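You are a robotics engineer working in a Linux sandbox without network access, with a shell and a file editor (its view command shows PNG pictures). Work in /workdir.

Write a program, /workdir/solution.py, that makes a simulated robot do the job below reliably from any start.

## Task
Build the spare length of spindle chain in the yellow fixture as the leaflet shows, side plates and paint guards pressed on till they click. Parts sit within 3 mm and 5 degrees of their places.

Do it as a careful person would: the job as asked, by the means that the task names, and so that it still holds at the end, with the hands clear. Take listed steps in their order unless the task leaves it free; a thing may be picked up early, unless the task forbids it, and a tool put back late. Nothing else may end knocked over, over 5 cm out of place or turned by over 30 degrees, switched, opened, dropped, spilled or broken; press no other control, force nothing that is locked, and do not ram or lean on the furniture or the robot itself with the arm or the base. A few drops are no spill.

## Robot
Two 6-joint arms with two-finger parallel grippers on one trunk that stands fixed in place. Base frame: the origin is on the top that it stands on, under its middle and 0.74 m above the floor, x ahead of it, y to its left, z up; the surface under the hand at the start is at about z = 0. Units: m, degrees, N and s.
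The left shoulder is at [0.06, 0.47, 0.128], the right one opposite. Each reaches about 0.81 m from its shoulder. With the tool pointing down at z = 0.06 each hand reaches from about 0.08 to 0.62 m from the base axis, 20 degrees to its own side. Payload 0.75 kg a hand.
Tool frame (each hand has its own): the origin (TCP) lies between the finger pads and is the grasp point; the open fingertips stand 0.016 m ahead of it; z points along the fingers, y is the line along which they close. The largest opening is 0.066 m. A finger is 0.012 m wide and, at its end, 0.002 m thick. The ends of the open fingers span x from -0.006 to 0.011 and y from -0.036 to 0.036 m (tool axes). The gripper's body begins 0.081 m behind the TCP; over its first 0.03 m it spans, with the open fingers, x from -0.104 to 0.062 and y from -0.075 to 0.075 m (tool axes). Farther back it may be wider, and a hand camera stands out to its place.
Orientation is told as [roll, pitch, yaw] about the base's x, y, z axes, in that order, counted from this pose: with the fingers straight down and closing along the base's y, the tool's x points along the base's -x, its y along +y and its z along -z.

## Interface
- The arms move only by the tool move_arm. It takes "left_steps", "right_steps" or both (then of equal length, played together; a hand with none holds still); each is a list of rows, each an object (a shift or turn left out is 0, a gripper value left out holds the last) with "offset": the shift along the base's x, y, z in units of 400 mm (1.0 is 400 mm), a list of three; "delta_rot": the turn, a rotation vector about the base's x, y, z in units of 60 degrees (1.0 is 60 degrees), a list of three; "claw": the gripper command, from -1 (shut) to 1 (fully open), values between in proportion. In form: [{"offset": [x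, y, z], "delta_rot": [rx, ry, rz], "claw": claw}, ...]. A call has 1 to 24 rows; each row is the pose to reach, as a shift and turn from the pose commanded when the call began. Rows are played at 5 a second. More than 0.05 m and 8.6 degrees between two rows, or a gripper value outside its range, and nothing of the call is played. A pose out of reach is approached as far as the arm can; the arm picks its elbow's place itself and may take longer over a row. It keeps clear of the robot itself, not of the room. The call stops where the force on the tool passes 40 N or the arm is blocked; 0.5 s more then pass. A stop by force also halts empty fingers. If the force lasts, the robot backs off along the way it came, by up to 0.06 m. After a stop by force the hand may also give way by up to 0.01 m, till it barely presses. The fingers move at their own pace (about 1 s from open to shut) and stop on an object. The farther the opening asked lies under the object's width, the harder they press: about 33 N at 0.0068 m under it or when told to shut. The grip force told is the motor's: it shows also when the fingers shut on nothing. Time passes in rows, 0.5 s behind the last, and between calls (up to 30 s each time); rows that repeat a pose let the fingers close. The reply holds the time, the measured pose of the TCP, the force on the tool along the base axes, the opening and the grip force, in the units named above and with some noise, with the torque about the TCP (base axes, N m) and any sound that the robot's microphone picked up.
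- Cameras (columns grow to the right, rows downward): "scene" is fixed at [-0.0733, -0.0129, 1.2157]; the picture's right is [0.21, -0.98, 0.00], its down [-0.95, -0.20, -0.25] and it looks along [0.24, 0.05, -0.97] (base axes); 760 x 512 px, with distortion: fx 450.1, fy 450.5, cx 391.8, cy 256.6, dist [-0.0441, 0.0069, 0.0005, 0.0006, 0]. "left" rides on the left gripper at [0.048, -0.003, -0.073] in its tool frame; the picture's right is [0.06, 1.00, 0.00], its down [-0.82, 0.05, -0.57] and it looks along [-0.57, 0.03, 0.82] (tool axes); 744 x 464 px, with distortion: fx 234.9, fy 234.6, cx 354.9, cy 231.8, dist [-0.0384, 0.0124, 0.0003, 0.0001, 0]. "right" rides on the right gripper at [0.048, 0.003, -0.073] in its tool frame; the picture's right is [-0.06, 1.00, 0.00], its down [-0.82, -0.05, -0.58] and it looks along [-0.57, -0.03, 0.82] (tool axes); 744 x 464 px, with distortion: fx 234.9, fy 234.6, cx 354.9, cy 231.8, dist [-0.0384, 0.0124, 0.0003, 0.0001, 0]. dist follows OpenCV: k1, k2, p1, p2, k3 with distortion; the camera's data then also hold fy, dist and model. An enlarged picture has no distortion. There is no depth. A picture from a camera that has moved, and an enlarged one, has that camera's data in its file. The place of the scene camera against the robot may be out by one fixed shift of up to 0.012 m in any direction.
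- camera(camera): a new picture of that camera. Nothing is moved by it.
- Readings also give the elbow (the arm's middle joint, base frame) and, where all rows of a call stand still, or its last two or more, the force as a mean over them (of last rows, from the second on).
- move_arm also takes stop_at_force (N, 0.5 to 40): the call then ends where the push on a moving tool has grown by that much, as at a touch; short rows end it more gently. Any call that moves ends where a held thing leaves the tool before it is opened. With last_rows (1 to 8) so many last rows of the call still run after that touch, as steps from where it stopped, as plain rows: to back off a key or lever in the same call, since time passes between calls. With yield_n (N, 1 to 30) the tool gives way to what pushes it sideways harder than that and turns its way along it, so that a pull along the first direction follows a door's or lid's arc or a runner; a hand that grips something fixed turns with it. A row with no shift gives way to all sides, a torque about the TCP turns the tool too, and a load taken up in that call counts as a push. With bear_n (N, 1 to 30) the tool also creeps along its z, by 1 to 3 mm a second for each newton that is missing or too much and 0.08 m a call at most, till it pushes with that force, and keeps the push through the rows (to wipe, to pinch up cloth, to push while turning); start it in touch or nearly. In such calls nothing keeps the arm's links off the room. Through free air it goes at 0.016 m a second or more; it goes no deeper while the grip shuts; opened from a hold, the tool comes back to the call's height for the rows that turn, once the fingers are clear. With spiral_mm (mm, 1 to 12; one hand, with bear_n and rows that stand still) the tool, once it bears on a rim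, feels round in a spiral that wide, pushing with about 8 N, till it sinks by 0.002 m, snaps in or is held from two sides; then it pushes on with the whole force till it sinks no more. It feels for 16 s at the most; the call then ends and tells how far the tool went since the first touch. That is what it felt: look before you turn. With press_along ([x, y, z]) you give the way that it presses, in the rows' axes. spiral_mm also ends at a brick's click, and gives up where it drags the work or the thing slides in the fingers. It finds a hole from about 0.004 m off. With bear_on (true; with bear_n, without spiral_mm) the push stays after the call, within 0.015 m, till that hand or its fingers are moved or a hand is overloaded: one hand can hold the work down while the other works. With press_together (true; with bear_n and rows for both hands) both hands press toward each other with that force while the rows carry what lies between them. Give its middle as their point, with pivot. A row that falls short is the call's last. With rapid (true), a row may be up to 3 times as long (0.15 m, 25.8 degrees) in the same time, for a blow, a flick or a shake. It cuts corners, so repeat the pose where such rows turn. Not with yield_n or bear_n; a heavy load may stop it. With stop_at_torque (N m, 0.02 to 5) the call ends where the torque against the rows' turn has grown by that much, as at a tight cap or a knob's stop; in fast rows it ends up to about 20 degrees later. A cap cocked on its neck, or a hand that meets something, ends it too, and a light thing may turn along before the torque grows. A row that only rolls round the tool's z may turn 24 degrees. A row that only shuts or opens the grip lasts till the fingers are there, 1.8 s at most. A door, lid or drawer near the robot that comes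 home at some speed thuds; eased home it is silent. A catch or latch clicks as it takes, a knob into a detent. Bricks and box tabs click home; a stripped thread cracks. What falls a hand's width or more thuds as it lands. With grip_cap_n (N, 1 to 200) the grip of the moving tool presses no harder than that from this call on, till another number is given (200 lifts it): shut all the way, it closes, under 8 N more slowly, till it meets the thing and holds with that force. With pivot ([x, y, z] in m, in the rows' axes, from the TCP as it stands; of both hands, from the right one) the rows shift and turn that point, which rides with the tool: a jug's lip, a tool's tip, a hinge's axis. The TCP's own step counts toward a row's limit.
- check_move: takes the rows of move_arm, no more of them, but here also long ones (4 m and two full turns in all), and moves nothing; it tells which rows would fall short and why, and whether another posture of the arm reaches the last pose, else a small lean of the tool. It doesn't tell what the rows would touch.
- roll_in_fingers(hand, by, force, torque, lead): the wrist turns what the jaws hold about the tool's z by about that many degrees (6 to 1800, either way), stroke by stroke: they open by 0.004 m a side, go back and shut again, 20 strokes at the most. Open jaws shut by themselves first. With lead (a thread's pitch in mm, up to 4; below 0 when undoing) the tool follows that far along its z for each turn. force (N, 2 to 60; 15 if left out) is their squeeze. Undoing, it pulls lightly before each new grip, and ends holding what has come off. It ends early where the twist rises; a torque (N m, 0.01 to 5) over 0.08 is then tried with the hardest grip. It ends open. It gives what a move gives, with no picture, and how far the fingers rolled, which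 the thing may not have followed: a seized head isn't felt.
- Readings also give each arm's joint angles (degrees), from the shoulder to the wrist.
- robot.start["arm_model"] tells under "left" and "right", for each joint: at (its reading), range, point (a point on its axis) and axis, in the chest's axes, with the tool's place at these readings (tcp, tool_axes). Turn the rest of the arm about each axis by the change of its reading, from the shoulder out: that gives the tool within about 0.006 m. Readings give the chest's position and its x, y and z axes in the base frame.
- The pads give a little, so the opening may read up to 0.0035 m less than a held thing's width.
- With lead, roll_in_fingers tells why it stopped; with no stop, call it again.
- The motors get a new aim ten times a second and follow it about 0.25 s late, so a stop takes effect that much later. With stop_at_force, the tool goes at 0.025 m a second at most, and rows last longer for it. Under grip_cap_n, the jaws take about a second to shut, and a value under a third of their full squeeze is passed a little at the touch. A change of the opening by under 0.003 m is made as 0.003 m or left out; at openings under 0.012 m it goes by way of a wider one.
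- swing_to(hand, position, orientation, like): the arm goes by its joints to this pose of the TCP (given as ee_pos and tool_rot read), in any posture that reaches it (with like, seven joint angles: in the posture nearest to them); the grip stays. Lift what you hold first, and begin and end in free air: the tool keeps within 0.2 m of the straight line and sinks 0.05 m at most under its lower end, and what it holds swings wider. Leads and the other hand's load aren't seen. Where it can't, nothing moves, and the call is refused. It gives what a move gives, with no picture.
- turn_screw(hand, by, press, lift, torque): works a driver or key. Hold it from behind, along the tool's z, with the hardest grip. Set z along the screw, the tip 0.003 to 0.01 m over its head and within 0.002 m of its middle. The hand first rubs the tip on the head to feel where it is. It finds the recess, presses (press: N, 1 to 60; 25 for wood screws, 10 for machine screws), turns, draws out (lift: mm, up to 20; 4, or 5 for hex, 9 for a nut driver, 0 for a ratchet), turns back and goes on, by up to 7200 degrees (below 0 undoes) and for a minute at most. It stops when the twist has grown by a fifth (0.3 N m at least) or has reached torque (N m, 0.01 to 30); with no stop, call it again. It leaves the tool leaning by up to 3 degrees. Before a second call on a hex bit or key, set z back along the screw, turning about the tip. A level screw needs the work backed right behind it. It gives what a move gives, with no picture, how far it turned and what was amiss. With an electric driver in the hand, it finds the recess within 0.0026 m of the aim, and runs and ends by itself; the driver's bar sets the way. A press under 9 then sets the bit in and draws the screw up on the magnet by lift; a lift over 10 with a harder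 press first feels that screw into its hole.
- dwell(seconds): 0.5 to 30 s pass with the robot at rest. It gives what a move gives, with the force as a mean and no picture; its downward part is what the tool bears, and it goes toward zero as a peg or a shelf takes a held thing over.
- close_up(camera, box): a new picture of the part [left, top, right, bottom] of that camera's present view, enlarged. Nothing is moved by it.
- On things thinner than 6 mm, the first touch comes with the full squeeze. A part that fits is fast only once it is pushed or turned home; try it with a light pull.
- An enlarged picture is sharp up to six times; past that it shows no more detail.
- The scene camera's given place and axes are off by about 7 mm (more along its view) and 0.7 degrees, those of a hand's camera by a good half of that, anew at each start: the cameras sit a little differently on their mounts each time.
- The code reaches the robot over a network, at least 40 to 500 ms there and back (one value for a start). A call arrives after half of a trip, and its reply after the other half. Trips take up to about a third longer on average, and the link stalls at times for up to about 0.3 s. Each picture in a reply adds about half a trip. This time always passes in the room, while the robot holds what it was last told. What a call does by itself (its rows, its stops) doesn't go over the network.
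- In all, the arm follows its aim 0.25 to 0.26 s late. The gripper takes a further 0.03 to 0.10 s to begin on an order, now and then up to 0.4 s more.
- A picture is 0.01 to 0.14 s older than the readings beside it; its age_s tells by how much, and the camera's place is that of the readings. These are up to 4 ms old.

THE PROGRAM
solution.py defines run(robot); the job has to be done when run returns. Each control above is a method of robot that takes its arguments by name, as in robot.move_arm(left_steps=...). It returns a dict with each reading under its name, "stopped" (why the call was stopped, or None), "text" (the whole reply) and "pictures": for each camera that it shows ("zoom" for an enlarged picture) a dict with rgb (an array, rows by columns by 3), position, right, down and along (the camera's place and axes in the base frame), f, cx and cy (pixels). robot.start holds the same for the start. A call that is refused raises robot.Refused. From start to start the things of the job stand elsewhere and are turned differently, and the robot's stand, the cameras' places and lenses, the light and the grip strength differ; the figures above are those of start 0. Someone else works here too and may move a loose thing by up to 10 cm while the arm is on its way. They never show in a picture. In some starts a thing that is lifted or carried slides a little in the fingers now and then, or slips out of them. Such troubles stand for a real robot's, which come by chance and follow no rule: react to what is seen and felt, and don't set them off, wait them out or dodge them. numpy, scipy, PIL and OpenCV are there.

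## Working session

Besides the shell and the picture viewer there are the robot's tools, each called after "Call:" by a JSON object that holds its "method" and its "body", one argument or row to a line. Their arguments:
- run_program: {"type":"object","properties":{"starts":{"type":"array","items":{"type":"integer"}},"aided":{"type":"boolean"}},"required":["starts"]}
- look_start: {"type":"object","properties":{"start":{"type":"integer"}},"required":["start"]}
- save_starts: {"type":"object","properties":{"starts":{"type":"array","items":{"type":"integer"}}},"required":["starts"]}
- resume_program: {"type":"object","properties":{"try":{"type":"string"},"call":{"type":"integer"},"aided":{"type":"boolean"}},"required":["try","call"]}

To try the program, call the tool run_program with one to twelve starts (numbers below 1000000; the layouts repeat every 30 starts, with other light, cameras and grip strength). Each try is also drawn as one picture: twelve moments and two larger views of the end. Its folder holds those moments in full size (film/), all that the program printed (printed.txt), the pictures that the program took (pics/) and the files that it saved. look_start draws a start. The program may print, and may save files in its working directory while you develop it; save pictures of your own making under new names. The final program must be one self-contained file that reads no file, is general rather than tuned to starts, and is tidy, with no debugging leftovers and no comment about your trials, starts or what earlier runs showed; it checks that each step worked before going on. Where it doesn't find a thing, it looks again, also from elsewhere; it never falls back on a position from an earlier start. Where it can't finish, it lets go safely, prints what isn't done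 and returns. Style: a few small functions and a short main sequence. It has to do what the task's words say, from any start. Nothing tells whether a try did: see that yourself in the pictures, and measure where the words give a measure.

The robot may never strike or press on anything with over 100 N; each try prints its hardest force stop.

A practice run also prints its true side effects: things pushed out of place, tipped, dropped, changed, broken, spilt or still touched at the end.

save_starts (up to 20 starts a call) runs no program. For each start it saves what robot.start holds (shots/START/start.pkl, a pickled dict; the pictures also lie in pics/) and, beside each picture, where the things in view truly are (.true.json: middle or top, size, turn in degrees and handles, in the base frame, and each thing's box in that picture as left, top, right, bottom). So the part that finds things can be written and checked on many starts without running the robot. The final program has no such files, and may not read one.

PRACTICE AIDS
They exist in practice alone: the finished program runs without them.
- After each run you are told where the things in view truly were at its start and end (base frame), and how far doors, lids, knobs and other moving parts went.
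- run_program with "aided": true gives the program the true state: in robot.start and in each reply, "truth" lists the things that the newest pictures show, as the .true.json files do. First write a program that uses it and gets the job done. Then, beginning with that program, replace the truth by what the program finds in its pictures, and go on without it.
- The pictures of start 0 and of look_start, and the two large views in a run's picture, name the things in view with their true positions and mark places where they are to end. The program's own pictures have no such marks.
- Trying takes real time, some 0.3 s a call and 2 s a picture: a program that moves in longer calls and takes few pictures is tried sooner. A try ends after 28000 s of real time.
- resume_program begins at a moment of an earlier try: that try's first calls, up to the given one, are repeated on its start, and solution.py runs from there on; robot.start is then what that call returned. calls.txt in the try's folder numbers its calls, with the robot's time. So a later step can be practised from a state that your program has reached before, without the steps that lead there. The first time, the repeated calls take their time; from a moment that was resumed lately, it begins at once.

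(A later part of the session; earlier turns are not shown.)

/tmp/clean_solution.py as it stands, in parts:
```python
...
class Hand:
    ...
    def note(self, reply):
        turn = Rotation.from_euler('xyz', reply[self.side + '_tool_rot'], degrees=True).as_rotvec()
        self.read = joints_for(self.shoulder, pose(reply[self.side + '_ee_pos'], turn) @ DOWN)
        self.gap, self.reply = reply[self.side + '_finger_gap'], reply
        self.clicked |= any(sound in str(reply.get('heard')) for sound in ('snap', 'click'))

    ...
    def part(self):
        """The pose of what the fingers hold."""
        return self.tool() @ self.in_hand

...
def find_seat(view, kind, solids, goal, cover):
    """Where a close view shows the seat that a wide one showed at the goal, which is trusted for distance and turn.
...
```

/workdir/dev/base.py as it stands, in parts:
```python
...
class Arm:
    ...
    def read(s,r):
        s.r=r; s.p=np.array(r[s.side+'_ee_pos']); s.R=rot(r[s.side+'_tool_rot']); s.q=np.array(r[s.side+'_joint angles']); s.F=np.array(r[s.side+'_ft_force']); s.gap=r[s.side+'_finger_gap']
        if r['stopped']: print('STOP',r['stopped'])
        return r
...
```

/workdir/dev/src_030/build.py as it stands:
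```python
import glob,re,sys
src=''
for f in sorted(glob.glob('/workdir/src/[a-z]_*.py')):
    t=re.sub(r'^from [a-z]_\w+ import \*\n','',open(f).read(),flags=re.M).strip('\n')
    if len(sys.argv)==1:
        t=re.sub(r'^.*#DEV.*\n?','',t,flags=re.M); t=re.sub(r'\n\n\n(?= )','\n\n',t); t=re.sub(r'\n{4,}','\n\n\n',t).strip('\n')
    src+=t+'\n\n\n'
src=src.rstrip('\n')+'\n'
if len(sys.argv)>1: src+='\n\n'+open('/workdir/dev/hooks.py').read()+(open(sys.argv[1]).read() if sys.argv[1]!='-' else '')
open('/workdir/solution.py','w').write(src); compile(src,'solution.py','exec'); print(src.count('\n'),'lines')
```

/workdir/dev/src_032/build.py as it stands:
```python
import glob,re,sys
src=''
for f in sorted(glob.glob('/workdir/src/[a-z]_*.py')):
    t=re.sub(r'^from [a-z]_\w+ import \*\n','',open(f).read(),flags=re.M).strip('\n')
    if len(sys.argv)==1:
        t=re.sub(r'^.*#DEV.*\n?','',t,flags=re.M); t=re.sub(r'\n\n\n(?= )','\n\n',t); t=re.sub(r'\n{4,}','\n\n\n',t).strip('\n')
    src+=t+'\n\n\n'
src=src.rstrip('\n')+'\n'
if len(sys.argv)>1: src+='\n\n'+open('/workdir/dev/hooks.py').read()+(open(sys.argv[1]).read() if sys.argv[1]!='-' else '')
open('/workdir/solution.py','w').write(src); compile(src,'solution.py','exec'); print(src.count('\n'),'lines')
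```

```bash
cd /workdir && sed -n 1390,1750p solution.py
```

```text
def better_places(cell, thing):
    """The shifts by which a part is free to slide, each with a cost for how hard it is then to take.

    While it can't be taken at all, it should come nearer to the fixture. A round part is best rolled."""
    balls, ground = balls_of(thing.kind, thing.pose), Obstacles(cell.standing([thing]))
    shifts = np.concatenate([spins(16)[:, :3, 0] * length for length in (0.025, 0.05)])
    takings = np.min([hold.cost + efforts(cell, hand, thing, pose(shifts) @ thing.pose, hold.tool, hold.opening)[0]
                      for hand, hold in product(cell.hands, thing.kind.holds + thing.kind.spare)], axis=0)
    for shift, taking in zip(shifts, takings):
        rooms = ground.room(balls + np.outer(np.linspace(0, 1, 9), np.r_[shift, 0])[:, None])
        if rooms.min() > rooms[0] - 1 * MM and not threaded(cell, thing):
            outward = shift @ (thing.middle() - cell.fixture.pose[:3, 3])
            askew = abs(unit(shift) @ thing.pose[:3, 2]) * (len(thing.kind.turns) > 4)
            yield shift, min(taking / 2, 8 + 300 * outward) - 100 * min(rooms[-1], 0.025) + 2 * askew


def awkwardness(hand, obstacles, tools, slack=0.0):
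    """How hard it is for the shut fingers to take all of these poses; infinite if they can't, even with the slack."""
    q = joints_for(hand.shoulder, tools)
    room = clearance(hand, obstacles, q, 0).min() + slack if np.isfinite(strain(q)).all() else 0
    return strain(q).max() + 2 * np.exp(-room / (3 * MM + slack)) + 2 * np.arccos(-tools[0, 2, 2].clip(-1, 1)) if room > 0 else np.inf


def shoves(hand, obstacles, thing, places):
    """Ways, chosen by chance, to push a part to one of the places: their costs and the poses of the shut fingers along them."""
    balls, fingers = balls_of(thing.kind, thing.pose), np.r_[FINGER_BALLS, FINGER_BALLS * (1, -1, 1, 1)]
    turns = pose(turn=RANDOM.normal(0, 0.5, (2000, 3)) * (1, 1, 0)) @ spins(2000) @ DOWN @ pose(-TIPS)
    turns = sorted(turns, key=lambda turn: awkwardness(hand, obstacles, pose([thing.middle() + 2 * MM * Z]) @ turn, 0.01))[:50]
    for (shift, cost), turn in product(places, turns):
        way, point = unit(shift), balls[RANDOM.integers(len(balls)), :3] + 2 * MM * Z
        apart = balls[:, None, :3] - point - apply(turn, fingers[:, :3])
        overlap = (balls[:, 3:] + fingers[:, 3] + 5 * MM) ** 2 - norm(np.cross(apart, way), axis=2) ** 2
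        back = (np.sqrt(overlap.clip(0)) - apart @ way)[overlap > 0].max()
        tools = pose(point + np.outer(np.linspace(-back, norm(shift) + 5 * MM - back, 8), way)) @ turn
        effort = awkwardness(hand, obstacles, np.r_[tools, raised(tools[[0, -1]], 0.02), raised(tools[[0, -1]], 0.045)])
        yield cost + effort + norm(np.cross(thing.middle() - point, way)) / 0.02, hand, tools


def nudge(cell, thing):
    """Pushes a part that can't be taken where it lies, if there is a way to; it has then to be found anew."""
    places, obstacles = list(better_places(cell, thing)), Obstacles(TOP + cell.standing([thing]))
    ways = [way for hand in cell.hands for way in shoves(hand, obstacles, thing, places) if way[0] < np.inf]
    if ways:
        _, hand, tools = min(ways, key=lambda way: way[0])
        cell.move(hand, raised(tools[0], 0.045), 0)
        hand.line(raised(tools[0], 6 * MM), 0.012)
        for tool in tools[[0, -1]]:
            hand.line(raised(tool, -4 * MM), 0.005, stop_at_force=15)
        hand.lift(0.045)
    cell.lose(thing)


def find_in_fingers(hand, view, cover, widely):
    """Sets the pose of the held part in the fingers, in which it may have slid or turned."""
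    if hand.gap < 2 * MM:
        raise Trouble(f'a {hand.held.kind.name} has slipped out of the fingers')
    tool, kind, tips = hand.tool(), hand.held.kind, hand.tool() @ pose(10 * MM * Z)
    guesses = [hand.part()]
    if widely:
        guesses += [raised(hand.part(), -drop * MM) for drop in range(7, 55 if kind in SPINDLES else 8, 9)]
        guesses += [tips @ pose(turn=turn * DEG * Y) @ inv(tips) @ hand.part() for turn in (-14, 14)]
    spread, reach = IN_FINGERS * (1 + widely), np.array((6, 3, 1.5, 1) if widely else (3, 1.5, 1)) * MM
    T, score, _ = best_fit([view], kind.solids, guesses, spread, reach, cover, inv(hand.part()) @ tips)
    if score > 0.28:
        hand.in_hand = inv(tool) @ T
    elif not widely:
        find_in_fingers(hand, view, cover, True)


# ---------------------------------------------------------------- setting a part in

NEAR_SEAT = np.array([(-50, -32, 0), (50, 32, 0), (-50, 32, 0), (50, -32, 0)]) * MM
# One picture tells least about distance, so later attempts aim nearer and farther, in units of a step's aim.
AIMS_ALONG_VIEW = (0, 0, 1.5, -1.5, 3, -3, 0)
PUSHES = (7, 12, 17, 21, 25, 29, 33, 36, 39, 42, 46, 50)


def built(cell, seat):
    """The solids of the fixture and of what sits in it, as seen from a seat."""
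    things = [(FIXTURE, np.eye(4))] + [(thing.kind, thing.seat) for thing in cell.seated()]
    return [solid.at(inv(seat) @ T) for kind, T in things for solid in kind.solids]


def locate(cell, hand):
    """Learns more of the arm's errors from a wide picture of the fixture, and returns where that shows it."""
    view, cover = hand.look(), [(hand.held.kind.solids, hand.part())] if hand.held else []
    guesses = [cell.fixture.pose @ pose(along * X) for along in (0, -0.01, 0.01)]
    T, score, weight = best_fit([view], built(cell, np.eye(4)), guesses, [0.006] * 3 + [0.02] * 3, np.array([10, 5, 2.5]) * MM, cover)
    if score < 0.4:
        return cell.fixture.pose
    seen = inv(view.camera()) @ T
    cell.sight(view, T, weight)
    cell.calibrate(2)
    return view.camera() @ seen


def find_seat(view, kind, solids, goal, cover):
    """Where a close view shows the seat that a wide one showed at the goal, which is trusted for distance and turn.

    A guard's seat is the tip of a spindle, which may lean."""
    ray = unit((goal - view.camera())[:3, 3])
    sight = pose(goal[:3, 3], unit(np.cross(Z, ray)) * np.arccos(ray[2]))
    spread = [2 * MM, 2 * MM, (0.15 if kind is PIN_LINK else 0.5) * MM] + [0.002] * 3
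    goal = fit([view], solids, goal, spread, np.array([6, 3, 1.5, 1]) * MM, cover, inv(goal) @ sight)[0]
    if kind is GUARD:
        spindle = [solid.at(pose(-118 * MM * Z)) for solid in BLACK_SPINDLE.solids]
        tip, seen, _ = fit([view], spindle, goal, [2 * MM, 2 * MM, 0.5 * MM, 0.01, 0.01, 1e-4], np.array([8, 4, 2, 1]) * MM, cover)
        goal = pose(tip[:3, 3] - goal[:3, 3]) @ goal if seen > 0.45 else goal
    return goal


def measure(hand, solids, goal, widely=False):
    """Finds the held part in the fingers and returns the pose of its seat, both from one picture."""
    kind = hand.held.kind
    view = hand.look(np.r_[around(kind, hand.part(), (6 + 8 * widely) * MM), apply(goal, NEAR_SEAT)])
    find_in_fingers(hand, view, [(solids, goal)], widely)
    seen = find_seat(view, kind, solids, goal, [(kind.solids, hand.part())])
    return seen


def height(hand, goal):
    """How far the held part is above the goal, in mm."""
    return (hand.part() - goal)[2, 3] / MM


def fits_in(cell, hand, step, goal):
    """Whether the hand can bring what it holds down to the goal."""
    q = joints_for(hand.shoulder, raised(goal, np.array([0, step.entry + 6]) * MM) @ inv(hand.in_hand))
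    return np.isfinite(strain(q)).all() and clearance(hand, cell.obstacles(hand), q, hand.gap).min() > -2 * MM


def line_up(cell, hand, step, seat):
    """Carries the held part over the seat, or over another if it no longer fits in there; returns that seat and where it is seen."""
    for _ in range(3):
        cell.move(hand, raised(cell.fixture.pose @ seat, max(step.kind.rise, (step.entry + 25) * MM)) @ inv(hand.in_hand))
        place = locate(cell, hand) @ seat
        measure(hand, built(cell, seat), place, widely=True)
        if fits_in(cell, hand, step, cell.fixture.pose @ seat):
            return seat, place
        costs, goals = efforts(cell, hand, hand.held, cell.seats(step), inv(hand.in_hand), hand.gap + 9 * MM)
        if costs.min() == np.inf:
            break
        seat = inv(cell.fixture.pose) @ goals[costs.argmin()]
    raise Trouble(f'a {step.kind.name} sits askew in the fingers')


def slide_down(hand, step, goal):
    """Lowers the part from just above its way in, gently at first."""
    hand.lift((step.entry - 7 - height(hand, goal)) * MM, 0.003)
    if step.kind is PIN_LINK:
        if height(hand, goal) > 1.5:
            hand.feel_in()
    elif height(hand, goal) < step.entry - 3:
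        hand.lift((-3 - height(hand, goal)) * MM, 0.005, stop_at_force=12)


def set_in(cell, hand, step, goal):
    """Carries the held part to its seat, lowers it in by sight and lets go."""
    thing, seat, hand.clicked = hand.held, inv(cell.fixture.pose) @ goal, False
    for along in AIMS_ALONG_VIEW:
        seat, place = line_up(cell, hand, step, seat)
        solids = built(cell, seat)
        hand.line(raised(place, (step.entry + 6) * MM) @ inv(hand.in_hand), 0.008)
        goal = measure(hand, solids, place)
        aside = along * step.aim * unit((goal - hand.camera(hand.read))[:3, 3] * (1, 1, 0)) + (step.entry + 2.5) * Z
        hand.settle(pose(aside * MM) @ goal @ inv(hand.in_hand), hand.in_hand[:3, 3], step.aim * MM)
        slide_down(hand, step, goal)
        goal = measure(hand, solids, place, widely=True)
        if height(hand, goal) < step.proud and norm((hand.part() - goal)[:2, 3]) < 4 * MM or hand.clicked:
            let_go(hand)
            return check_seated(cell, hand, thing, step, place, seat)
        hand.lift((step.entry + 25 - height(hand, goal)) * MM, 0.006)
    raise Trouble(f'a {step.kind.name} does not go in')


def check_seated(cell, hand, thing, step, place, seat):
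    """Makes sure that the part which was let go sits in its place."""
    kind, solids, view = thing.kind, built(cell, seat), hand.look(around(thing.kind, place, 0.03))
    goal = find_seat(view, kind, solids, place, [(kind.solids, place)])
    T, score, _ = fit([view], kind.solids, goal, [2 * MM] * 3 + [0.05] * 3, np.array([6, 3, 1.5, 1]) * MM, [(solids, goal)])
    if score < 0.4 and kind is not GUARD:
        T, score = fit_askew([view], kind, T, [(solids, goal)])
    off = inv(goal) @ T
    thing.pose = cell.fixture.pose @ seat @ off
    amiss = norm(off[:2, 3]) > 3 * MM or off[2, 3] > (3 + 3 * (kind is GUARD)) * MM or off[2, 2] < np.cos(step.lean * DEG)
    if not hand.clicked and (amiss if score > 0.3 else kind is not GUARD):
        if score < 0.4:
            cell.lose(thing)
        raise Trouble(f'a {kind.name} does not sit in its place')
    thing.pose, thing.seat, thing.loose = cell.fixture.pose @ seat, seat, kind.presses is not None and not hand.clicked


def plan_press(cell, thing):
    """The hand, and its pose on the thing, that can press it with the least strain."""
    tools, ways = (thing.kind.turns[:, None] @ thing.kind.presses).reshape(-1, 4, 4), []
    for hand in cell.hands:
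        q = joints_for(hand.shoulder, raised(thing.pose @ tools, np.array([[0], [0.02]])))
        costs = strain(q).max(0) + norm(bend(q[0], 30), axis=1) / (3 * DEG) + 8 * norm(tools[:, :2, 2], axis=1)
        costs += cell.doubt * RANDOM.uniform(0, 2, len(costs))
        ways += [(cost, hand, tool, q[:, k]) for k, (cost, tool) in enumerate(zip(costs, tools)) if cost < np.inf]
    for cost, hand, tool, q in sorted(ways, key=lambda way: way[0]):
        if clearance(hand, cell.obstacles(hand, thing, arms=False), q, 0).min() > 2.5 * MM:
            return hand, tool
    raise Trouble(f'no hand can press a {thing.kind.name}')


def push_till_click(hand, goal):
    """Pushes straight down from a touch at the goal, harder and harder, steering against any drift of the fingertips."""
    touch, q, aside = hand.aim, hand.joints(), np.zeros(3)

    def aims(forces, shifts):
        return joints_for(hand.shoulder, pose(shifts) @ chain(hand.shoulder, touch + bend(q, forces))[-1])

    for force in PUSHES:
        hand.follow(aims([force - 2, force, force], aside), stop_at_force=40)
        miss = hand.miss(goal, TIPS)
        if hand.clicked or hand.aim is None or norm(miss) > 0.016:
            break
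        aside = aside - 0.5 * miss * (1, 1, 0)
    if hand.aim is not None:
        shares = np.array([0.6, 0.3, 0])
        hand.follow(aims(force * shares, np.outer(shares, aside)))


def press(cell, thing):
    """Presses a part down with the shut fingertips till it clicks."""
    hand, tool = plan_press(cell, thing)
    cell.move(hand, raised(thing.pose @ tool, 0.02), 0)
    locate(cell, hand)
    seen, others = Thing(thing.kind, thing.pose), [(other.kind.solids, other.pose) for other in cell.seated() if other is not thing]
    for widely, above in ((True, 8 * MM), (False, 2 * MM)):
        if not spot(hand, seen, widely, [3 * MM, 3 * MM, 2 * MM, 0.01, 0.01, 0.01], others) and widely:
            if cell.doubt > 0.5:
                cell.lose(thing)
            raise Trouble(f'a {thing.kind.name} is not seen in its place')
        hand.line(raised(seen.pose @ tool, above), 0.008)
    hand.clicked = False
    hand.settle(raised(seen.pose @ tool, 2 * MM), TIPS, 1.2 * MM)
    hand.lift(-4 * MM, 0.003)
    push_till_click(hand, seen.pose @ tool)
    hand.lift(0.022)
    thing.loose = not hand.clicked
    if thing.loose:
        raise Trouble(f'a {thing.kind.name} has not clicked')


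# ---------------------------------------------------------------- the job


def foreseen(cell):
    """The cell as it will be when only the guards are left."""
    later = copy(cell)
    later.things = ([thing for thing in cell.things if thing.kind in (FIXTURE, GUARD, *STANDS) or thing.seat is not None]
                    + [Thing(step.kind, T) for step in LEAFLET_STEPS[:-1] for T in cell.seats(step)])
    return later


def move_aside(cell, later, things, goals, limit):
    """Lays one of the things where it is easier to take; tells whether there was a way to."""
    plan = min((find_detour(cell, later, thing, goals, limit) for thing in things), key=lambda plan: plan.cost, default=Plan())
    if plan.hand:
        take(cell, plan)
        lay_down(cell, plan.hand, plan.goal)
    return bool(plan.hand)


def free_a_guard(cell):
    """Moves a guard that the chain would box in; tells whether there was one."""
    later = foreseen(cell)
    boxed = [guard for guard in cell.all(GUARD) if best_plan(later, [guard], [guard.pose], GUARD.holds + GUARD.spare).cost > AWKWARD]
    return move_aside(cell, later, boxed, cell.seats(LEAFLET_STEPS[-1]), AWKWARD)


def turn_over(cell, plate):
    """Takes a side plate off again and topples it onto its other face; tells whether there was a way to."""
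    plan = best_plan(cell, [plate], free_places(cell, plate, ON_END), SIDE_PLATE.holds + SIDE_PLATE.spare)
    if plan.hand:
        plate.seat = None
        take(cell, plan)
        lay_down(cell, plan.hand, plan.goal)
    return bool(plan.hand)


def advance(cell, step):
    """Does the next thing that a step of the leaflet needs. A plate that will not click after a fall may be upside down."""
    for thing in cell.all(step.kind):
        if thing.seat is not None and thing.loose:
            suspect = step.kind is SIDE_PLATE and step.kind in cell.upset and cell.doubt >= 1
            return suspect and turn_over(cell, thing) or press(cell, thing)
    if step.kind in cell.missing() or not all(cell.all(kind) for kind in STANDS):
        survey(cell)
    things = cell.next_parts(step.kind)
    if not things:
        raise Trouble(f'a {step.kind.name} is not to be found')
    if step.kind is not GUARD and free_a_guard(cell):
        return
    for thing in things:
        tried = sum(kind is thing.kind and norm(apply(T, kind.middle) - thing.middle()) < 0.02 for kind, T in cell.vacated)
        if tried % 3 == 2 and not threaded(cell, thing):
            cell.vacated.append((thing.kind, thing.pose))
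            return nudge(cell, thing)
    plan = best_plan(cell, things, cell.seats(step), step.kind.holds)
    if plan.cost > AWKWARD and move_aside(cell, cell, things, cell.seats(step), plan.cost - 2):
        return
    if not plan.hand:
        nudge(cell, things[0])
        raise Trouble(f'no hand can bring a {step.kind.name} to its place')
    take(cell, plan)
    set_in(cell, plan.hand, step, plan.goal)


def recover(cell):
    """Lifts the hands clear, lays down what they still hold and takes them to their rests."""
    for hand in cell.hands:
        if hand.held:
            hand.set_gap(0)
            if hand.gap < 2 * MM:
                hand.held.pose = hand.part()
                cell.lose(hand.held)
                hand.held = None
        if clearance(hand, cell.obstacles(hand), hand.joints()[None], hand.gap)[0] < 0.02:
            hand.lift(0.04)
        if hand.held:
            put_away(cell, hand)
    for hand in cell.hands[::-1]:
        cell.rest(hand)


def persist(cell, done, action, tries=16):
    """Repeats an action till its work is done, recovering from what goes wrong; tells whether it was done."""
    failed = False
    while tries > 0 and not done():
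        try:
            if failed:
                recover(cell)
            failed = False
            action()
            cell.doubt = 0.0
        except (Trouble, ValueError, cell.hands[0].robot.Refused) as trouble:
            print('Trying again:', trouble)
            failed, cell.doubt = True, min(cell.doubt + 0.5, 3)
        tries -= 1 if failed else 0.15
    return done()


def left_to_do(cell, step):
    return len(step.places) - sum(not thing.loose for thing in cell.all(step.kind))


def run(robot):
    cell = Cell(robot)
    if persist(cell, lambda: cell.fixture, lambda: survey(cell), 1.5):
        for step in LEAFLET_STEPS:
            if not persist(cell, lambda: not left_to_do(cell, step), lambda: advance(cell, step)):
                break
    persist(cell, lambda: all(not hand.held and cell.resting(hand) for hand in cell.hands), lambda: recover(cell), 4)
    undone = [f'{left_to_do(cell, step)} x {step.kind.name}' for step in LEAFLET_STEPS if left_to_do(cell, step)]
    print('Not done: ' + ', '.join(undone) if undone else 'The chain is built.')
```

```bash
cd /workdir && sleep 20; cat /tmp/mock_a.txt; pgrep -af mock.py; grep -n "seen = find_seat" -A3 src/i_set.py
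```

```text
2253 timeout 540 python3 dev/mock.py 12 0.004 0
53:    seen = find_seat(view, kind, solids, goal, [(kind.solids, hand.part())])
54-    note('measure', view=view, items=[(kind, hand.part()), (solids, seen)], seat=six(inv(goal) @ seen), off=six(inv(seen) @ hand.part()))  #DEV
55-    return seen
56-
```

```bash
cd /workdir && sleep 60; cat /tmp/mock_a.txt; pgrep -af mock.py
```

```text
MOCK drop pin link
Trying again: the left arm stopped: the held thing left the tool
MOCK drop paint guard
Trying again: the left arm stopped: the held thing left the tool
The chain is built.
mock 12 seated 20 snapped 7 sim 1039s real 381s
```

```bash
cd /workdir && python3 - <<'EOF'
p='/workdir/src/i_set.py'; s=open(p).read()
s=s.replace("""    seen = find_seat(view, kind, solids, goal, [(kind.solids, hand.part())])
    note('measure'""","""    seen = find_seat(view, kind, solids, goal, [(kind.solids, hand.part())])  #DEV
    note('measure'""").replace("""  #DEV
    return seen
""","""  #DEV
    return find_seat(view, kind, solids, goal, [(kind.solids, hand.part())])
""")
open(p,'w').write(s)
EOF
python3 src/build.py && python3 /tmp/static.py && grep -n "def measure" -A8 solution.py && diff /tmp/clean_solution.py solution.py; rm -rf dev/src_032; cp -r src dev/src_032; cp solution.py dev/solution_032.py
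```

```text
1746 lines
unused ['run']
undefined set()
["            print('Trying again:', trouble)", "    print('Not done: ' + ', '.join(undone) if undone else 'The chain is built.')"]
1501:def measure(hand, solids, goal, widely=False):
1502-    """Finds the held part in the fingers and returns the pose of its seat, both from one picture."""
1503-    kind = hand.held.kind
1504-    view = hand.look(np.r_[around(kind, hand.part(), (6 + 8 * widely) * MM), apply(goal, NEAR_SEAT)])
1505-    find_in_fingers(hand, view, [(solids, goal)], widely)
1506-    return find_seat(view, kind, solids, goal, [(kind.solids, hand.part())])
1507-
1508-
1509-def height(hand, goal):
1506,1507c1506
<     seen = find_seat(view, kind, solids, goal, [(kind.solids, hand.part())])
<     return seen
---
>     return find_seat(view, kind, solids, goal, [(kind.solids, hand.part())])
```

Call:
{"method": "run_program", "body": {
  "starts": [20,21,22,23,24,25,26,27,28,29],
  "aided": false
}}

```text
start 20: the program ran to its end; ended at 2839 s after 1115 calls; force stops 0; side effects: none; picture: runs/032_start20/film.png
truly, at the start (base frame, m): pin link middle [0.082, 0.132, 0.023], turned 20.0 degrees; pin link middle [0.262, 0.233, 0.023], turned -166.0 degrees; pin link middle [0.405, 0.268, 0.023], turned -2.0 degrees; roller link middle [0.231, 0.166, 0.009], turned -14.0 degrees; roller link middle [0.367, 0.167, 0.009], turned 47.0 degrees; roller link middle [0.326, -0.005, 0.009], turned -55.0 degrees; roller link middle [0.137, 0.039, 0.009], turned -160.0 degrees; black spindle middle [0.439, -0.005, 0.077], turned 80.0 degrees; silver spindle middle [0.405, -0.202, 0.089], turned 80.0 degrees; black spindle middle [0.43, -0.054, 0.077], turned 80.0 degrees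; black spindle middle [0.422, -0.103, 0.077], turned 80.0 degrees; silver spindle middle [0.396, -0.251, 0.089], turned 80.0 degrees; black spindle middle [0.413, -0.153, 0.077], turned 80.0 degrees; side plate middle [0.222, -0.278, 0.022], turned -84.0 degrees; side plate middle [0.267, -0.273, 0.022], turned -84.0 degrees; side plate middle [0.313, -0.268, 0.022], turned -84.0 degrees
truly, at the end (base frame, m): pin link middle [0.258, -0.01, 0.035], turned -90.0 degrees; pin link middle [0.258, -0.08, 0.035], turned 90.0 degrees; pin link middle [0.258, 0.061, 0.035], turned 91.0 degrees; roller link middle [0.258, -0.045, 0.024], turned 90.0 degrees; roller link middle [0.258, 0.096, 0.024], turned 90.0 degrees; roller link middle [0.258, -0.115, 0.024], turned -91.0 degrees; roller link middle [0.258, 0.025, 0.024], turned 90.0 degrees; black spindle middle [0.439, -0.005, 0.077], turned 80.0 degrees; silver spindle middle [0.405, -0.202, 0.089], turned 80.0 degrees; black spindle middle [0.43, -0.054, 0.077], turned 80.0 degrees; black spindle middle [0.422, -0.103, 0.077], turned 80.0 degrees; silver spindle middle [0.396, -0.251, 0.089], turned 80.0 degrees; black spindle middle [0.413, -0.153, 0.077], turned 80.0 degrees; side plate middle [0.213, -0.282, 0.018], turned -84.0 degrees; side plate middle [0.258, -0.01, 0.035], turned -90.0 degrees; side plate middle [0.258, -0.08, 0.035], turned -90.0 degrees
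Trying again: the fingers missed a side plate
Trying again: no hand can bring a side plate to its place
Trying again: a side plate is not to be found
Trying again: a side plate is not to be found
Trying again: a side plate is not where it was
Trying again: a side plate is not to be found
Trying again: a side plate is not to be found
Trying again: a side plate is not to be found
Trying again: a side plate is not to be found
Trying again: a side plate is not where it was
Trying again: a side plate is not where it was
Trying again: a side plate is not where it was
Trying again: a side plate is not where it was
Trying again: a side plate is not where it was
Trying again: no hand can bring a side plate to its place
Trying again: no hand can bring a side plate to its place
Not done: 1 x side plate, 2 x silver spindle, 4 x black spindle, 4 x paint guard

start 21: the program ran to its end; ended at 1484 s after 812 calls; force stops 0; side effects: none; picture: runs/032_start21/film.png
truly, at the start (base frame, m): pin link middle [0.354, 0.2, 0.023], turned 74.0 degrees; pin link middle [0.195, 0.17, 0.023], turned -91.0 degrees; pin link middle [0.352, 0.282, 0.023], turned 48.0 degrees; roller link middle [0.158, 0.231, 0.009], turned 159.0 degrees; roller link middle [0.14, 0.035, 0.009], turned 150.0 degrees; roller link middle [0.286, 0.31, 0.009], turned 169.0 degrees; roller link middle [0.312, 0.009, 0.009], turned 54.0 degrees; black spindle middle [0.381, 0.085, 0.077], turned 95.0 degrees; silver spindle middle [0.399, -0.114, 0.089], turned 95.0 degrees; black spindle middle [0.385, 0.035, 0.077], turned 95.0 degrees; black spindle middle [0.39, -0.014, 0.077], turned 95.0 degrees; silver spindle middle [0.404, -0.164, 0.089], turned 95.0 degrees; black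 spindle middle [0.394, -0.064, 0.077], turned 95.0 degrees; side plate middle [0.209, -0.154, 0.022], turned -92.0 degrees; side plate middle [0.255, -0.156, 0.022], turned -92.0 degrees; side plate middle [0.301, -0.157, 0.022], turned -92.0 degrees
truly, at the end (base frame, m): pin link middle [0.259, 0.09, 0.035], turned -90.0 degrees; pin link middle [0.258, 0.02, 0.035], turned 90.0 degrees; pin link middle [0.258, 0.16, 0.035], turned 89.0 degrees; roller link middle [0.258, 0.055, 0.024], turned 90.0 degrees; roller link middle [0.258, 0.125, 0.024], turned 90.0 degrees; roller link middle [0.258, -0.015, 0.024], turned -91.0 degrees; roller link middle [0.258, 0.196, 0.024], turned -90.0 degrees; black spindle middle [0.258, 0.178, 0.103], turned -1.0 degrees; silver spindle middle [0.258, 0.038, 0.115], turned 165.0 degrees; black spindle middle [0.259, 0.072, 0.103], turned 161.0 degrees; black spindle middle [0.259, 0.108, 0.103], turned 147.0 degrees; silver spindle middle [0.258, 0.143, 0.115], turned 133.0 degrees; black spindle middle [0.258, 0.003, 0.103], turned 112.0 degrees; side plate middle [0.258, 0.02, 0.035], turned -90.0 degrees; side plate middle [0.258, 0.16, 0.035], turned 89.0 degrees; side plate middle [0.259, 0.09, 0.035], turned 90.0 degrees
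Trying again: the left arm stopped: stopped in row 6 (left hand): the held thing left the tool; the commanded pose is now the measured one
Trying again: the left arm stopped: stopped in row 7 (left hand): the held thing left the tool; the commanded pose is now the measured one
Trying again: a silver spindle is not where it was
Trying again: the left arm stopped: stopped in row 6 (left hand): the held thing left the tool; the commanded pose is now the measured one
The chain is built.

start 22: the program ran to its end; ended at 1255 s after 673 calls; force stops 0; side effects: none; picture: runs/032_start22/film.png
truly, at the start (base frame, m): pin link middle [0.222, 0.193, 0.023], turned -21.0 degrees; pin link middle [0.035, 0.166, 0.023], turned 143.0 degrees; pin link middle [0.38, 0.329, 0.023], turned -93.0 degrees; roller link middle [0.395, 0.143, 0.009], turned 35.0 degrees; roller link middle [0.378, 0.219, 0.009], turned -170.0 degrees; roller link middle [0.302, 0.28, 0.009], turned -84.0 degrees; roller link middle [0.184, 0.042, 0.009], turned 72.0 degrees; black spindle middle [0.388, 0.028, 0.077], turned 97.0 degrees; silver spindle middle [0.412, -0.171, 0.089], turned 97.0 degrees; black spindle middle [0.394, -0.022, 0.077], turned 97.0 degrees; black spindle middle [0.4, -0.071, 0.077], turned 97.0 degrees; silver spindle middle [0.418, -0.22, 0.089], turned 97.0 degrees; black spindle middle [0.406, -0.121, 0.077], turned 97.0 degrees; side plate middle [0.227, -0.245, 0.022], turned -90.0 degrees; side plate middle [0.273, -0.245, 0.022], turned -90.0 degrees; side plate middle [0.319, -0.245, 0.022], turned -90.0 degrees
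truly, at the end (base frame, m): pin link middle [0.258, -0.009, 0.035], turned -90.0 degrees; pin link middle [0.258, -0.08, 0.035], turned 90.0 degrees; pin link middle [0.258, 0.061, 0.035], turned -89.0 degrees; roller link middle [0.258, 0.026, 0.024], turned -90.0 degrees; roller link middle [0.258, -0.045, 0.024], turned -90.0 degrees; roller link middle [0.258, -0.115, 0.024], turned 89.0 degrees; roller link middle [0.258, 0.096, 0.024], turned 90.0 degrees; black spindle middle [0.258, 0.079, 0.103], turned 66.0 degrees; silver spindle middle [0.258, -0.062, 0.115], turned 143.0 degrees; black spindle middle [0.258, -0.027, 0.103], turned 41.0 degrees; black spindle middle [0.259, 0.008, 0.103], turned 90.0 degrees; silver spindle middle [0.259, 0.043, 0.115], turned 171.0 degrees; black spindle middle [0.258, -0.097, 0.103], turned 145.0 degrees; side plate middle [0.258, 0.061, 0.035], turned 90.0 degrees; side plate middle [0.258, -0.009, 0.035], turned -90.0 degrees; side plate middle [0.258, -0.08, 0.035], turned -90.0 degrees
The chain is built.

start 23: the program ran to its end; ended at 1827 s after 881 calls; force stops 0; side effects: none; picture: runs/032_start23/film.png
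truly, at the start (base frame, m): pin link middle [0.109, 0.347, 0.023], turned 84.0 degrees; pin link middle [0.323, 0.349, 0.023], turned -130.0 degrees; pin link middle [0.191, 0.301, 0.023], turned -90.0 degrees; roller link middle [0.112, 0.028, 0.009], turned -89.0 degrees; roller link middle [0.083, 0.156, 0.009], turned -63.0 degrees; roller link middle [0.364, 0.292, 0.009], turned 178.0 degrees; roller link middle [0.351, 0.08, 0.009], turned 156.0 degrees; black spindle middle [0.43, 0.054, 0.077], turned 88.0 degrees; silver spindle middle [0.422, -0.145, 0.089], turned 88.0 degrees; black spindle middle [0.428, 0.005, 0.077], turned 88.0 degrees; black spindle middle [0.426, -0.045, 0.077], turned 88.0 degrees; silver spindle middle [0.42, -0.195, 0.089], turned 88.0 degrees; black spindle middle [0.424, -0.095, 0.077], turned 88.0 degrees; side plate middle [0.236, -0.211, 0.022], turned -92.0 degrees; side plate middle [0.282, -0.213, 0.022], turned -92.0 degrees; side plate middle [0.328, -0.214, 0.022], turned -92.0 degrees
truly, at the end (base frame, m): pin link middle [0.258, -0.03, 0.035], turned -89.0 degrees; pin link middle [0.258, 0.11, 0.035], turned -89.0 degrees; pin link middle [0.258, 0.04, 0.035], turned 90.0 degrees; roller link middle [0.258, -0.065, 0.024], turned -91.0 degrees; roller link middle [0.258, 0.005, 0.024], turned -90.0 degrees; roller link middle [0.258, 0.075, 0.024], turned 90.0 degrees; roller link middle [0.258, 0.145, 0.024], turned -90.0 degrees; black spindle middle [0.258, 0.127, 0.103], turned 10.0 degrees; silver spindle middle [0.259, 0.092, 0.115], turned 62.0 degrees; black spindle middle [0.259, 0.022, 0.103], turned 126.0 degrees; black spindle middle [0.258, 0.057, 0.103], turned 139.0 degrees; silver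 spindle middle [0.259, -0.012, 0.115], turned 73.0 degrees; black spindle middle [0.259, -0.047, 0.103], turned 107.0 degrees; side plate middle [0.258, 0.11, 0.035], turned 91.0 degrees; side plate middle [0.258, 0.04, 0.035], turned 90.0 degrees; side plate middle [0.258, -0.03, 0.035], turned 90.0 degrees
Trying again: the fingers missed a pin link
Trying again: a pin link is not to be found
Trying again: the fingers missed a pin link
The chain is built.

start 24: the program ran to its end; ended at 644 s after 325 calls; force stops 13, the hardest at 51 N; side effects: none; picture: runs/032_start24/film.png
truly, at the start (base frame, m): pin link middle [0.096, 0.217, 0.023], turned -17.0 degrees; pin link middle [0.149, 0.166, 0.023], turned -170.0 degrees; pin link middle [0.21, 0.35, 0.023], turned 35.0 degrees; roller link middle [0.412, 0.306, 0.009], turned 137.0 degrees; roller link middle [0.413, 0.2, 0.009], turned -47.0 degrees; roller link middle [0.327, 0.268, 0.009], turned 69.0 degrees; roller link middle [0.118, 0.272, 0.009], turned -161.0 degrees; black spindle middle [0.435, 0.089, 0.077], turned 93.0 degrees; silver spindle middle [0.446, -0.11, 0.089], turned 93.0 degrees; black spindle middle [0.438, 0.039, 0.077], turned 93.0 degrees; black spindle middle [0.441, -0.011, 0.077], turned 93.0 degrees; silver spindle middle [0.449, -0.16, 0.089], turned 93.0 degrees; black spindle middle [0.444, -0.061, 0.077], turned 93.0 degrees; side plate middle [0.133, -0.162, 0.022], turned -100.0 degrees; side plate middle [0.178, -0.17, 0.022], turned -100.0 degrees; side plate middle [0.223, -0.178, 0.022], turned -100.0 degrees
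truly, at the end (base frame, m): pin link middle [0.291, 0.156, 0.015], turned 89.0 degrees; pin link middle [0.298, 0.097, 0.012], turned -90.0 degrees; pin link middle [0.291, 0.019, 0.015], turned -91.0 degrees; roller link middle [0.258, 0.196, 0.024], turned -89.0 degrees; roller link middle [0.258, 0.127, 0.025], turned -87.0 degrees; roller link middle [0.259, 0.057, 0.024], turned 90.0 degrees; roller link middle [0.118, 0.272, 0.009], turned -161.0 degrees; black spindle middle [0.435, 0.089, 0.077], turned 93.0 degrees; silver spindle middle [0.446, -0.11, 0.089], turned 93.0 degrees; black spindle middle [0.438, 0.039, 0.077], turned 93.0 degrees; black spindle middle [0.441, -0.011, 0.077], turned 93.0 degrees; silver spindle middle [0.449, -0.16, 0.089], turned 93.0 degrees; black spindle middle [0.444, -0.061, 0.077], turned 93.0 degrees; side plate middle [0.133, -0.162, 0.022], turned -100.0 degrees; side plate middle [0.178, -0.17, 0.022], turned -100.0 degrees; side plate middle [0.223, -0.178, 0.022], turned -100.0 degrees
at 46 N (the readings are from after the stop); the commanded pose is now the measured one
Trying again: the left arm stopped: stopped in row 4 (left hand): the force on the tool passed its limit at 48 N (the readings are from after the stop); the commanded pose is now the measured one
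Trying again: the left arm stopped: stopped in row 4 (left hand): the force on the tool passed its limit at 49 N (the readings are from after the stop); the commanded pose is now the measured one
Trying again: the left arm stopped: stopped in row 4 (left hand): the force on the tool passed its limit at 46 N (the readings are from after the stop); the commanded pose is now the measured one
Trying again: the left arm stopped: stopped in row 4 (left hand): the force on the tool passed its limit at 50 N (the readings are from after the stop); the commanded pose is now the measured one
Trying again: the left arm stopped: stopped in row 4 (left hand): the force on the tool passed its limit at 46 N (the readings are from after the stop); the commanded pose is now the measured one
Trying again: the left arm stopped: stopped in row 4 (left hand): the force on the tool passed its limit at 46 N (the readings are from after the stop); the commanded pose is now the measured one
Trying again: the left arm stopped: stopped in row 5 (left hand): the force on the tool passed its limit at 47 N (the readings are from after the stop); the commanded pose is now the measured one
Trying again: the left arm stopped: stopped in row 4 (left hand): the force on the tool passed its limit at 46 N (the readings are from after the stop); the commanded pose is now the measured one
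Trying again: the left arm stopped: stopped in row 4 (left hand): the force on the tool passed its limit at 48 N (the readings are from after the stop); the commanded pose is now the measured one
Trying again: a roller link does not sit in its place
Trying again: the left arm stopped: stopped in row 4 (left hand): the force on the tool passed its limit at 51 N (the readings are from after the stop); the commanded pose is now the measured one
Trying again: the left arm stopped: stopped in row 4 (left hand): the force on the tool passed its limit at 49 N (the readings are from after the stop); the commanded pose is now the measured one
Trying again: a roller link does not sit in its place
Trying again: the fingers missed a roller link
Not done: 2 x roller link, 3 x side plate, 2 x silver spindle, 4 x black spindle, 4 x paint guard

start 25: the program ran to its end; ended at 938 s after 576 calls; force stops 0; side effects: none; picture: runs/032_start25/film.png
truly, at the start (base frame, m): pin link middle [0.28, 0.279, 0.023], turned -142.0 degrees; pin link middle [0.396, 0.161, 0.023], turned 83.0 degrees; pin link middle [0.151, -0.023, 0.023], turned -3.0 degrees; roller link middle [0.15, 0.146, 0.009], turned -155.0 degrees; roller link middle [0.191, 0.069, 0.009], turned -21.0 degrees; roller link middle [0.161, 0.204, 0.009], turned 138.0 degrees; roller link middle [0.24, 0.217, 0.009], turned -170.0 degrees; black spindle middle [0.432, 0.014, 0.077], turned 91.0 degrees; silver spindle middle [0.437, -0.186, 0.089], turned 91.0 degrees; black spindle middle [0.433, -0.036, 0.077], turned 91.0 degrees; black spindle middle [0.434, -0.086, 0.077], turned 91.0 degrees; silver spindle middle [0.438, -0.236, 0.089], turned 91.0 degrees; black spindle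 middle [0.435, -0.136, 0.077], turned 91.0 degrees; side plate middle [0.241, -0.247, 0.022], turned -67.0 degrees; side plate middle [0.284, -0.229, 0.022], turned -67.0 degrees; side plate middle [0.326, -0.211, 0.022], turned -67.0 degrees
truly, at the end (base frame, m): pin link middle [0.258, -0.01, 0.035], turned 90.0 degrees; pin link middle [0.258, 0.06, 0.035], turned 90.0 degrees; pin link middle [0.258, -0.08, 0.035], turned -90.0 degrees; roller link middle [0.258, 0.025, 0.024], turned -90.0 degrees; roller link middle [0.258, 0.095, 0.024], turned -90.0 degrees; roller link middle [0.258, -0.115, 0.024], turned -90.0 degrees; roller link middle [0.258, -0.045, 0.024], turned -89.0 degrees; black spindle middle [0.258, 0.077, 0.103], turned 12.0 degrees; silver spindle middle [0.257, 0.043, 0.115], turned 162.0 degrees; black spindle middle [0.257, -0.027, 0.103], turned 55.0 degrees; black spindle middle [0.258, 0.008, 0.103], turned 93.0 degrees; silver spindle middle [0.258, -0.062, 0.115], turned 76.0 degrees; black spindle middle [0.258, -0.098, 0.103], turned 163.0 degrees; side plate middle [0.258, 0.06, 0.035], turned 89.0 degrees; side plate middle [0.258, -0.01, 0.035], turned -90.0 degrees; side plate middle [0.258, -0.08, 0.035], turned -90.0 degrees
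The chain is built.

start 26: the program ran to its end; ended at 1149 s after 637 calls; force stops 0; side effects: none; picture: runs/032_start26/film.png
truly, at the start (base frame, m): pin link middle [0.211, 0.288, 0.023], turned -82.0 degrees; pin link middle [0.335, 0.136, 0.023], turned -104.0 degrees; pin link middle [0.257, 0.313, 0.023], turned -112.0 degrees; roller link middle [0.38, 0.173, 0.009], turned -78.0 degrees; roller link middle [0.374, 0.064, 0.009], turned -149.0 degrees; roller link middle [0.331, -0.016, 0.009], turned 25.0 degrees; roller link middle [0.121, -0.005, 0.009], turned -124.0 degrees; black spindle middle [0.437, 0.002, 0.077], turned 85.0 degrees; silver spindle middle [0.419, -0.198, 0.089], turned 85.0 degrees; black spindle middle [0.432, -0.048, 0.077], turned 85.0 degrees; black spindle middle [0.428, -0.098, 0.077], turned 85.0 degrees; silver spindle middle [0.414, -0.247, 0.089], turned 85.0 degrees; black spindle middle [0.423, -0.148, 0.077], turned 85.0 degrees; side plate middle [0.195, -0.269, 0.022], turned -72.0 degrees; side plate middle [0.239, -0.255, 0.022], turned -72.0 degrees; side plate middle [0.283, -0.24, 0.022], turned -72.0 degrees
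truly, at the end (base frame, m): pin link middle [0.258, -0.08, 0.035], turned 88.0 degrees; pin link middle [0.258, 0.06, 0.035], turned -90.0 degrees; pin link middle [0.258, -0.01, 0.035], turned 90.0 degrees; roller link middle [0.258, 0.095, 0.024], turned -90.0 degrees; roller link middle [0.258, 0.025, 0.024], turned 88.0 degrees; roller link middle [0.258, -0.045, 0.024], turned -88.0 degrees; roller link middle [0.258, -0.115, 0.024], turned -90.0 degrees; black spindle middle [0.258, 0.077, 0.103], turned 16.0 degrees; silver spindle middle [0.258, 0.043, 0.115], turned 54.0 degrees; black spindle middle [0.258, -0.027, 0.103], turned 46.0 degrees; black spindle middle [0.258, 0.008, 0.103], turned 105.0 degrees; silver spindle middle [0.259, -0.062, 0.115], turned 54.0 degrees; black spindle middle [0.258, -0.098, 0.103], turned 133.0 degrees; side plate middle [0.258, 0.06, 0.035], turned 90.0 degrees; side plate middle [0.258, -0.01, 0.035], turned -90.0 degrees; side plate middle [0.258, -0.08, 0.035], turned -92.0 degrees
Trying again: a paint guard is not where it was
The chain is built.

start 27: the program ran to its end; ended at 1203 s after 692 calls; force stops 0; side effects: none; picture: runs/032_start27/film.png
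truly, at the start (base frame, m): pin link middle [0.156, 0.15, 0.023], turned 125.0 degrees; pin link middle [0.35, 0.156, 0.023], turned -33.0 degrees; pin link middle [0.295, 0.316, 0.023], turned 103.0 degrees; roller link middle [0.342, 0.343, 0.009], turned 72.0 degrees; roller link middle [0.085, 0.026, 0.009], turned 138.0 degrees; roller link middle [0.145, 0.252, 0.009], turned -163.0 degrees; roller link middle [0.339, 0.039, 0.009], turned -121.0 degrees; black spindle middle [0.424, 0.042, 0.077], turned 88.0 degrees; silver spindle middle [0.419, -0.157, 0.089], turned 88.0 degrees; black spindle middle [0.423, -0.008, 0.077], turned 88.0 degrees; black spindle middle [0.421, -0.057, 0.077], turned 88.0 degrees; silver spindle middle [0.417, -0.207, 0.089], turned 88.0 degrees; black spindle middle [0.42, -0.107, 0.077], turned 88.0 degrees; side plate middle [0.267, -0.277, 0.022], turned -89.0 degrees; side plate middle [0.313, -0.276, 0.022], turned -89.0 degrees; side plate middle [0.359, -0.276, 0.022], turned -89.0 degrees
truly, at the end (base frame, m): pin link middle [0.258, -0.01, 0.035], turned 89.0 degrees; pin link middle [0.258, 0.06, 0.035], turned 91.0 degrees; pin link middle [0.258, -0.08, 0.035], turned -90.0 degrees; roller link middle [0.258, 0.096, 0.024], turned 91.0 degrees; roller link middle [0.258, -0.045, 0.024], turned 91.0 degrees; roller link middle [0.258, -0.115, 0.024], turned -91.0 degrees; roller link middle [0.258, 0.025, 0.024], turned 89.0 degrees; black spindle middle [0.258, 0.078, 0.103], turned 45.0 degrees; silver spindle middle [0.259, 0.043, 0.115], turned 146.0 degrees; black spindle middle [0.258, -0.028, 0.103], turned 27.0 degrees; black spindle middle [0.259, 0.007, 0.103], turned 44.0 degrees; silver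 spindle middle [0.258, -0.062, 0.115], turned 74.0 degrees; black spindle middle [0.259, -0.097, 0.103], turned 134.0 degrees; side plate middle [0.258, 0.06, 0.035], turned 91.0 degrees; side plate middle [0.258, -0.01, 0.035], turned -91.0 degrees; side plate middle [0.258, -0.08, 0.035], turned -91.0 degrees
Trying again: a paint guard is not where it was
The chain is built.

start 28: the program ran to its end; ended at 1053 s after 642 calls; force stops 0; side effects: none; picture: runs/032_start28/film.png
truly, at the start (base frame, m): pin link middle [0.378, 0.079, 0.023], turned 82.0 degrees; pin link middle [0.125, 0.086, 0.023], turned 100.0 degrees; pin link middle [0.313, 0.094, 0.023], turned 56.0 degrees; roller link middle [0.227, 0.259, 0.009], turned 79.0 degrees; roller link middle [0.181, 0.071, 0.009], turned 110.0 degrees; roller link middle [0.392, 0.195, 0.009], turned 27.0 degrees; roller link middle [0.287, 0.26, 0.009], turned -161.0 degrees; black spindle middle [0.385, -0.003, 0.077], turned 90.0 degrees; silver spindle middle [0.386, -0.203, 0.089], turned 90.0 degrees; black spindle middle [0.385, -0.053, 0.077], turned 90.0 degrees; black spindle middle [0.386, -0.103, 0.077], turned 90.0 degrees; silver spindle middle [0.387, -0.253, 0.089], turned 90.0 degrees; black spindle middle [0.386, -0.153, 0.077], turned 90.0 degrees; side plate middle [0.167, -0.235, 0.022], turned -105.0 degrees; side plate middle [0.211, -0.248, 0.022], turned -105.0 degrees; side plate middle [0.255, -0.26, 0.022], turned -105.0 degrees
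truly, at the end (base frame, m): pin link middle [0.258, -0.08, 0.035], turned 90.0 degrees; pin link middle [0.258, 0.061, 0.035], turned 91.0 degrees; pin link middle [0.258, -0.01, 0.035], turned 90.0 degrees; roller link middle [0.258, -0.045, 0.024], turned -91.0 degrees; roller link middle [0.258, 0.026, 0.024], turned 89.0 degrees; roller link middle [0.258, 0.096, 0.024], turned -90.0 degrees; roller link middle [0.258, -0.115, 0.024], turned -89.0 degrees; black spindle middle [0.258, 0.078, 0.103], turned 36.0 degrees; silver spindle middle [0.259, 0.043, 0.115], turned 42.0 degrees; black spindle middle [0.258, -0.028, 0.103], turned 73.0 degrees; black spindle middle [0.258, 0.008, 0.103], turned 80.0 degrees; silver spindle middle [0.257, -0.062, 0.115], turned 48.0 degrees; black spindle middle [0.257, -0.098, 0.103], turned -165.0 degrees; side plate middle [0.258, -0.01, 0.035], turned -90.0 degrees; side plate middle [0.258, -0.08, 0.035], turned -90.0 degrees; side plate middle [0.258, 0.061, 0.035], turned 90.0 degrees
Trying again: the left arm stopped: stopped in row 6 (left hand): the held thing left the tool; the commanded pose is now the measured one
The chain is built.

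start 29: the program ran to its end; ended at 1148 s after 675 calls; force stops 0; side effects: none; picture: runs/032_start29/film.png
truly, at the start (base frame, m): pin link middle [0.068, 0.218, 0.023], turned -73.0 degrees; pin link middle [0.151, -0.038, 0.023], turned -93.0 degrees; pin link middle [0.294, 0.211, 0.023], turned -164.0 degrees; roller link middle [0.443, 0.284, 0.009], turned 83.0 degrees; roller link middle [0.581, -0.08, 0.009], turned -55.0 degrees; roller link middle [0.362, -0.032, 0.009], turned 114.0 degrees; roller link middle [0.362, -0.093, 0.009], turned -30.0 degrees; black spindle middle [0.451, 0.106, 0.077], turned 87.0 degrees; silver spindle middle [0.439, -0.094, 0.089], turned 87.0 degrees; black spindle middle [0.448, 0.056, 0.077], turned 87.0 degrees; black spindle middle [0.445, 0.006, 0.077], turned 87.0 degrees; silver spindle middle [0.436, -0.144, 0.089], turned 87.0 degrees; black spindle middle [0.442, -0.044, 0.077], turned 87.0 degrees; side plate middle [0.19, -0.25, 0.022], turned -92.0 degrees; side plate middle [0.236, -0.251, 0.022], turned -92.0 degrees; side plate middle [0.282, -0.253, 0.022], turned -92.0 degrees
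truly, at the end (base frame, m): pin link middle [0.259, -0.08, 0.035], turned -90.0 degrees; roller link middle [0.258, 0.095, 0.024], turned 91.0 degrees; roller link middle [0.259, -0.045, 0.024], turned -90.0 degrees; roller link middle [0.259, 0.025, 0.024], turned 90.0 degrees; roller link middle [0.258, -0.116, 0.024], turned -91.0 degrees; black spindle middle [0.259, 0.077, 0.103], turned 33.0 degrees; silver spindle middle [0.259, 0.042, 0.115], turned 121.0 degrees; black spindle middle [0.259, -0.028, 0.103], turned 102.0 degrees; black spindle middle [0.258, 0.007, 0.103], turned 141.0 degrees; silver spindle middle [0.259, -0.062, 0.115], turned 117.0 degrees; black spindle middle [0.259, -0.097, 0.103], turned 148.0 degrees; side plate middle [0.259, 0.06, 0.035], turned 90.0 degrees; side plate middle [0.258, -0.01, 0.035], turned -90.0 degrees; side plate middle [0.259, -0.08, 0.035], turned -90.0 degrees; paint guard middle [0.259, -0.028, 0.175], turned -172.0 degrees; paint guard middle [0.259, 0.077, 0.175], turned 46.0 degrees
Trying again: the right arm stopped: stopped in row 9 (right hand): the held thing left the tool; the commanded pose is now the measured one
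The chain is built.
```

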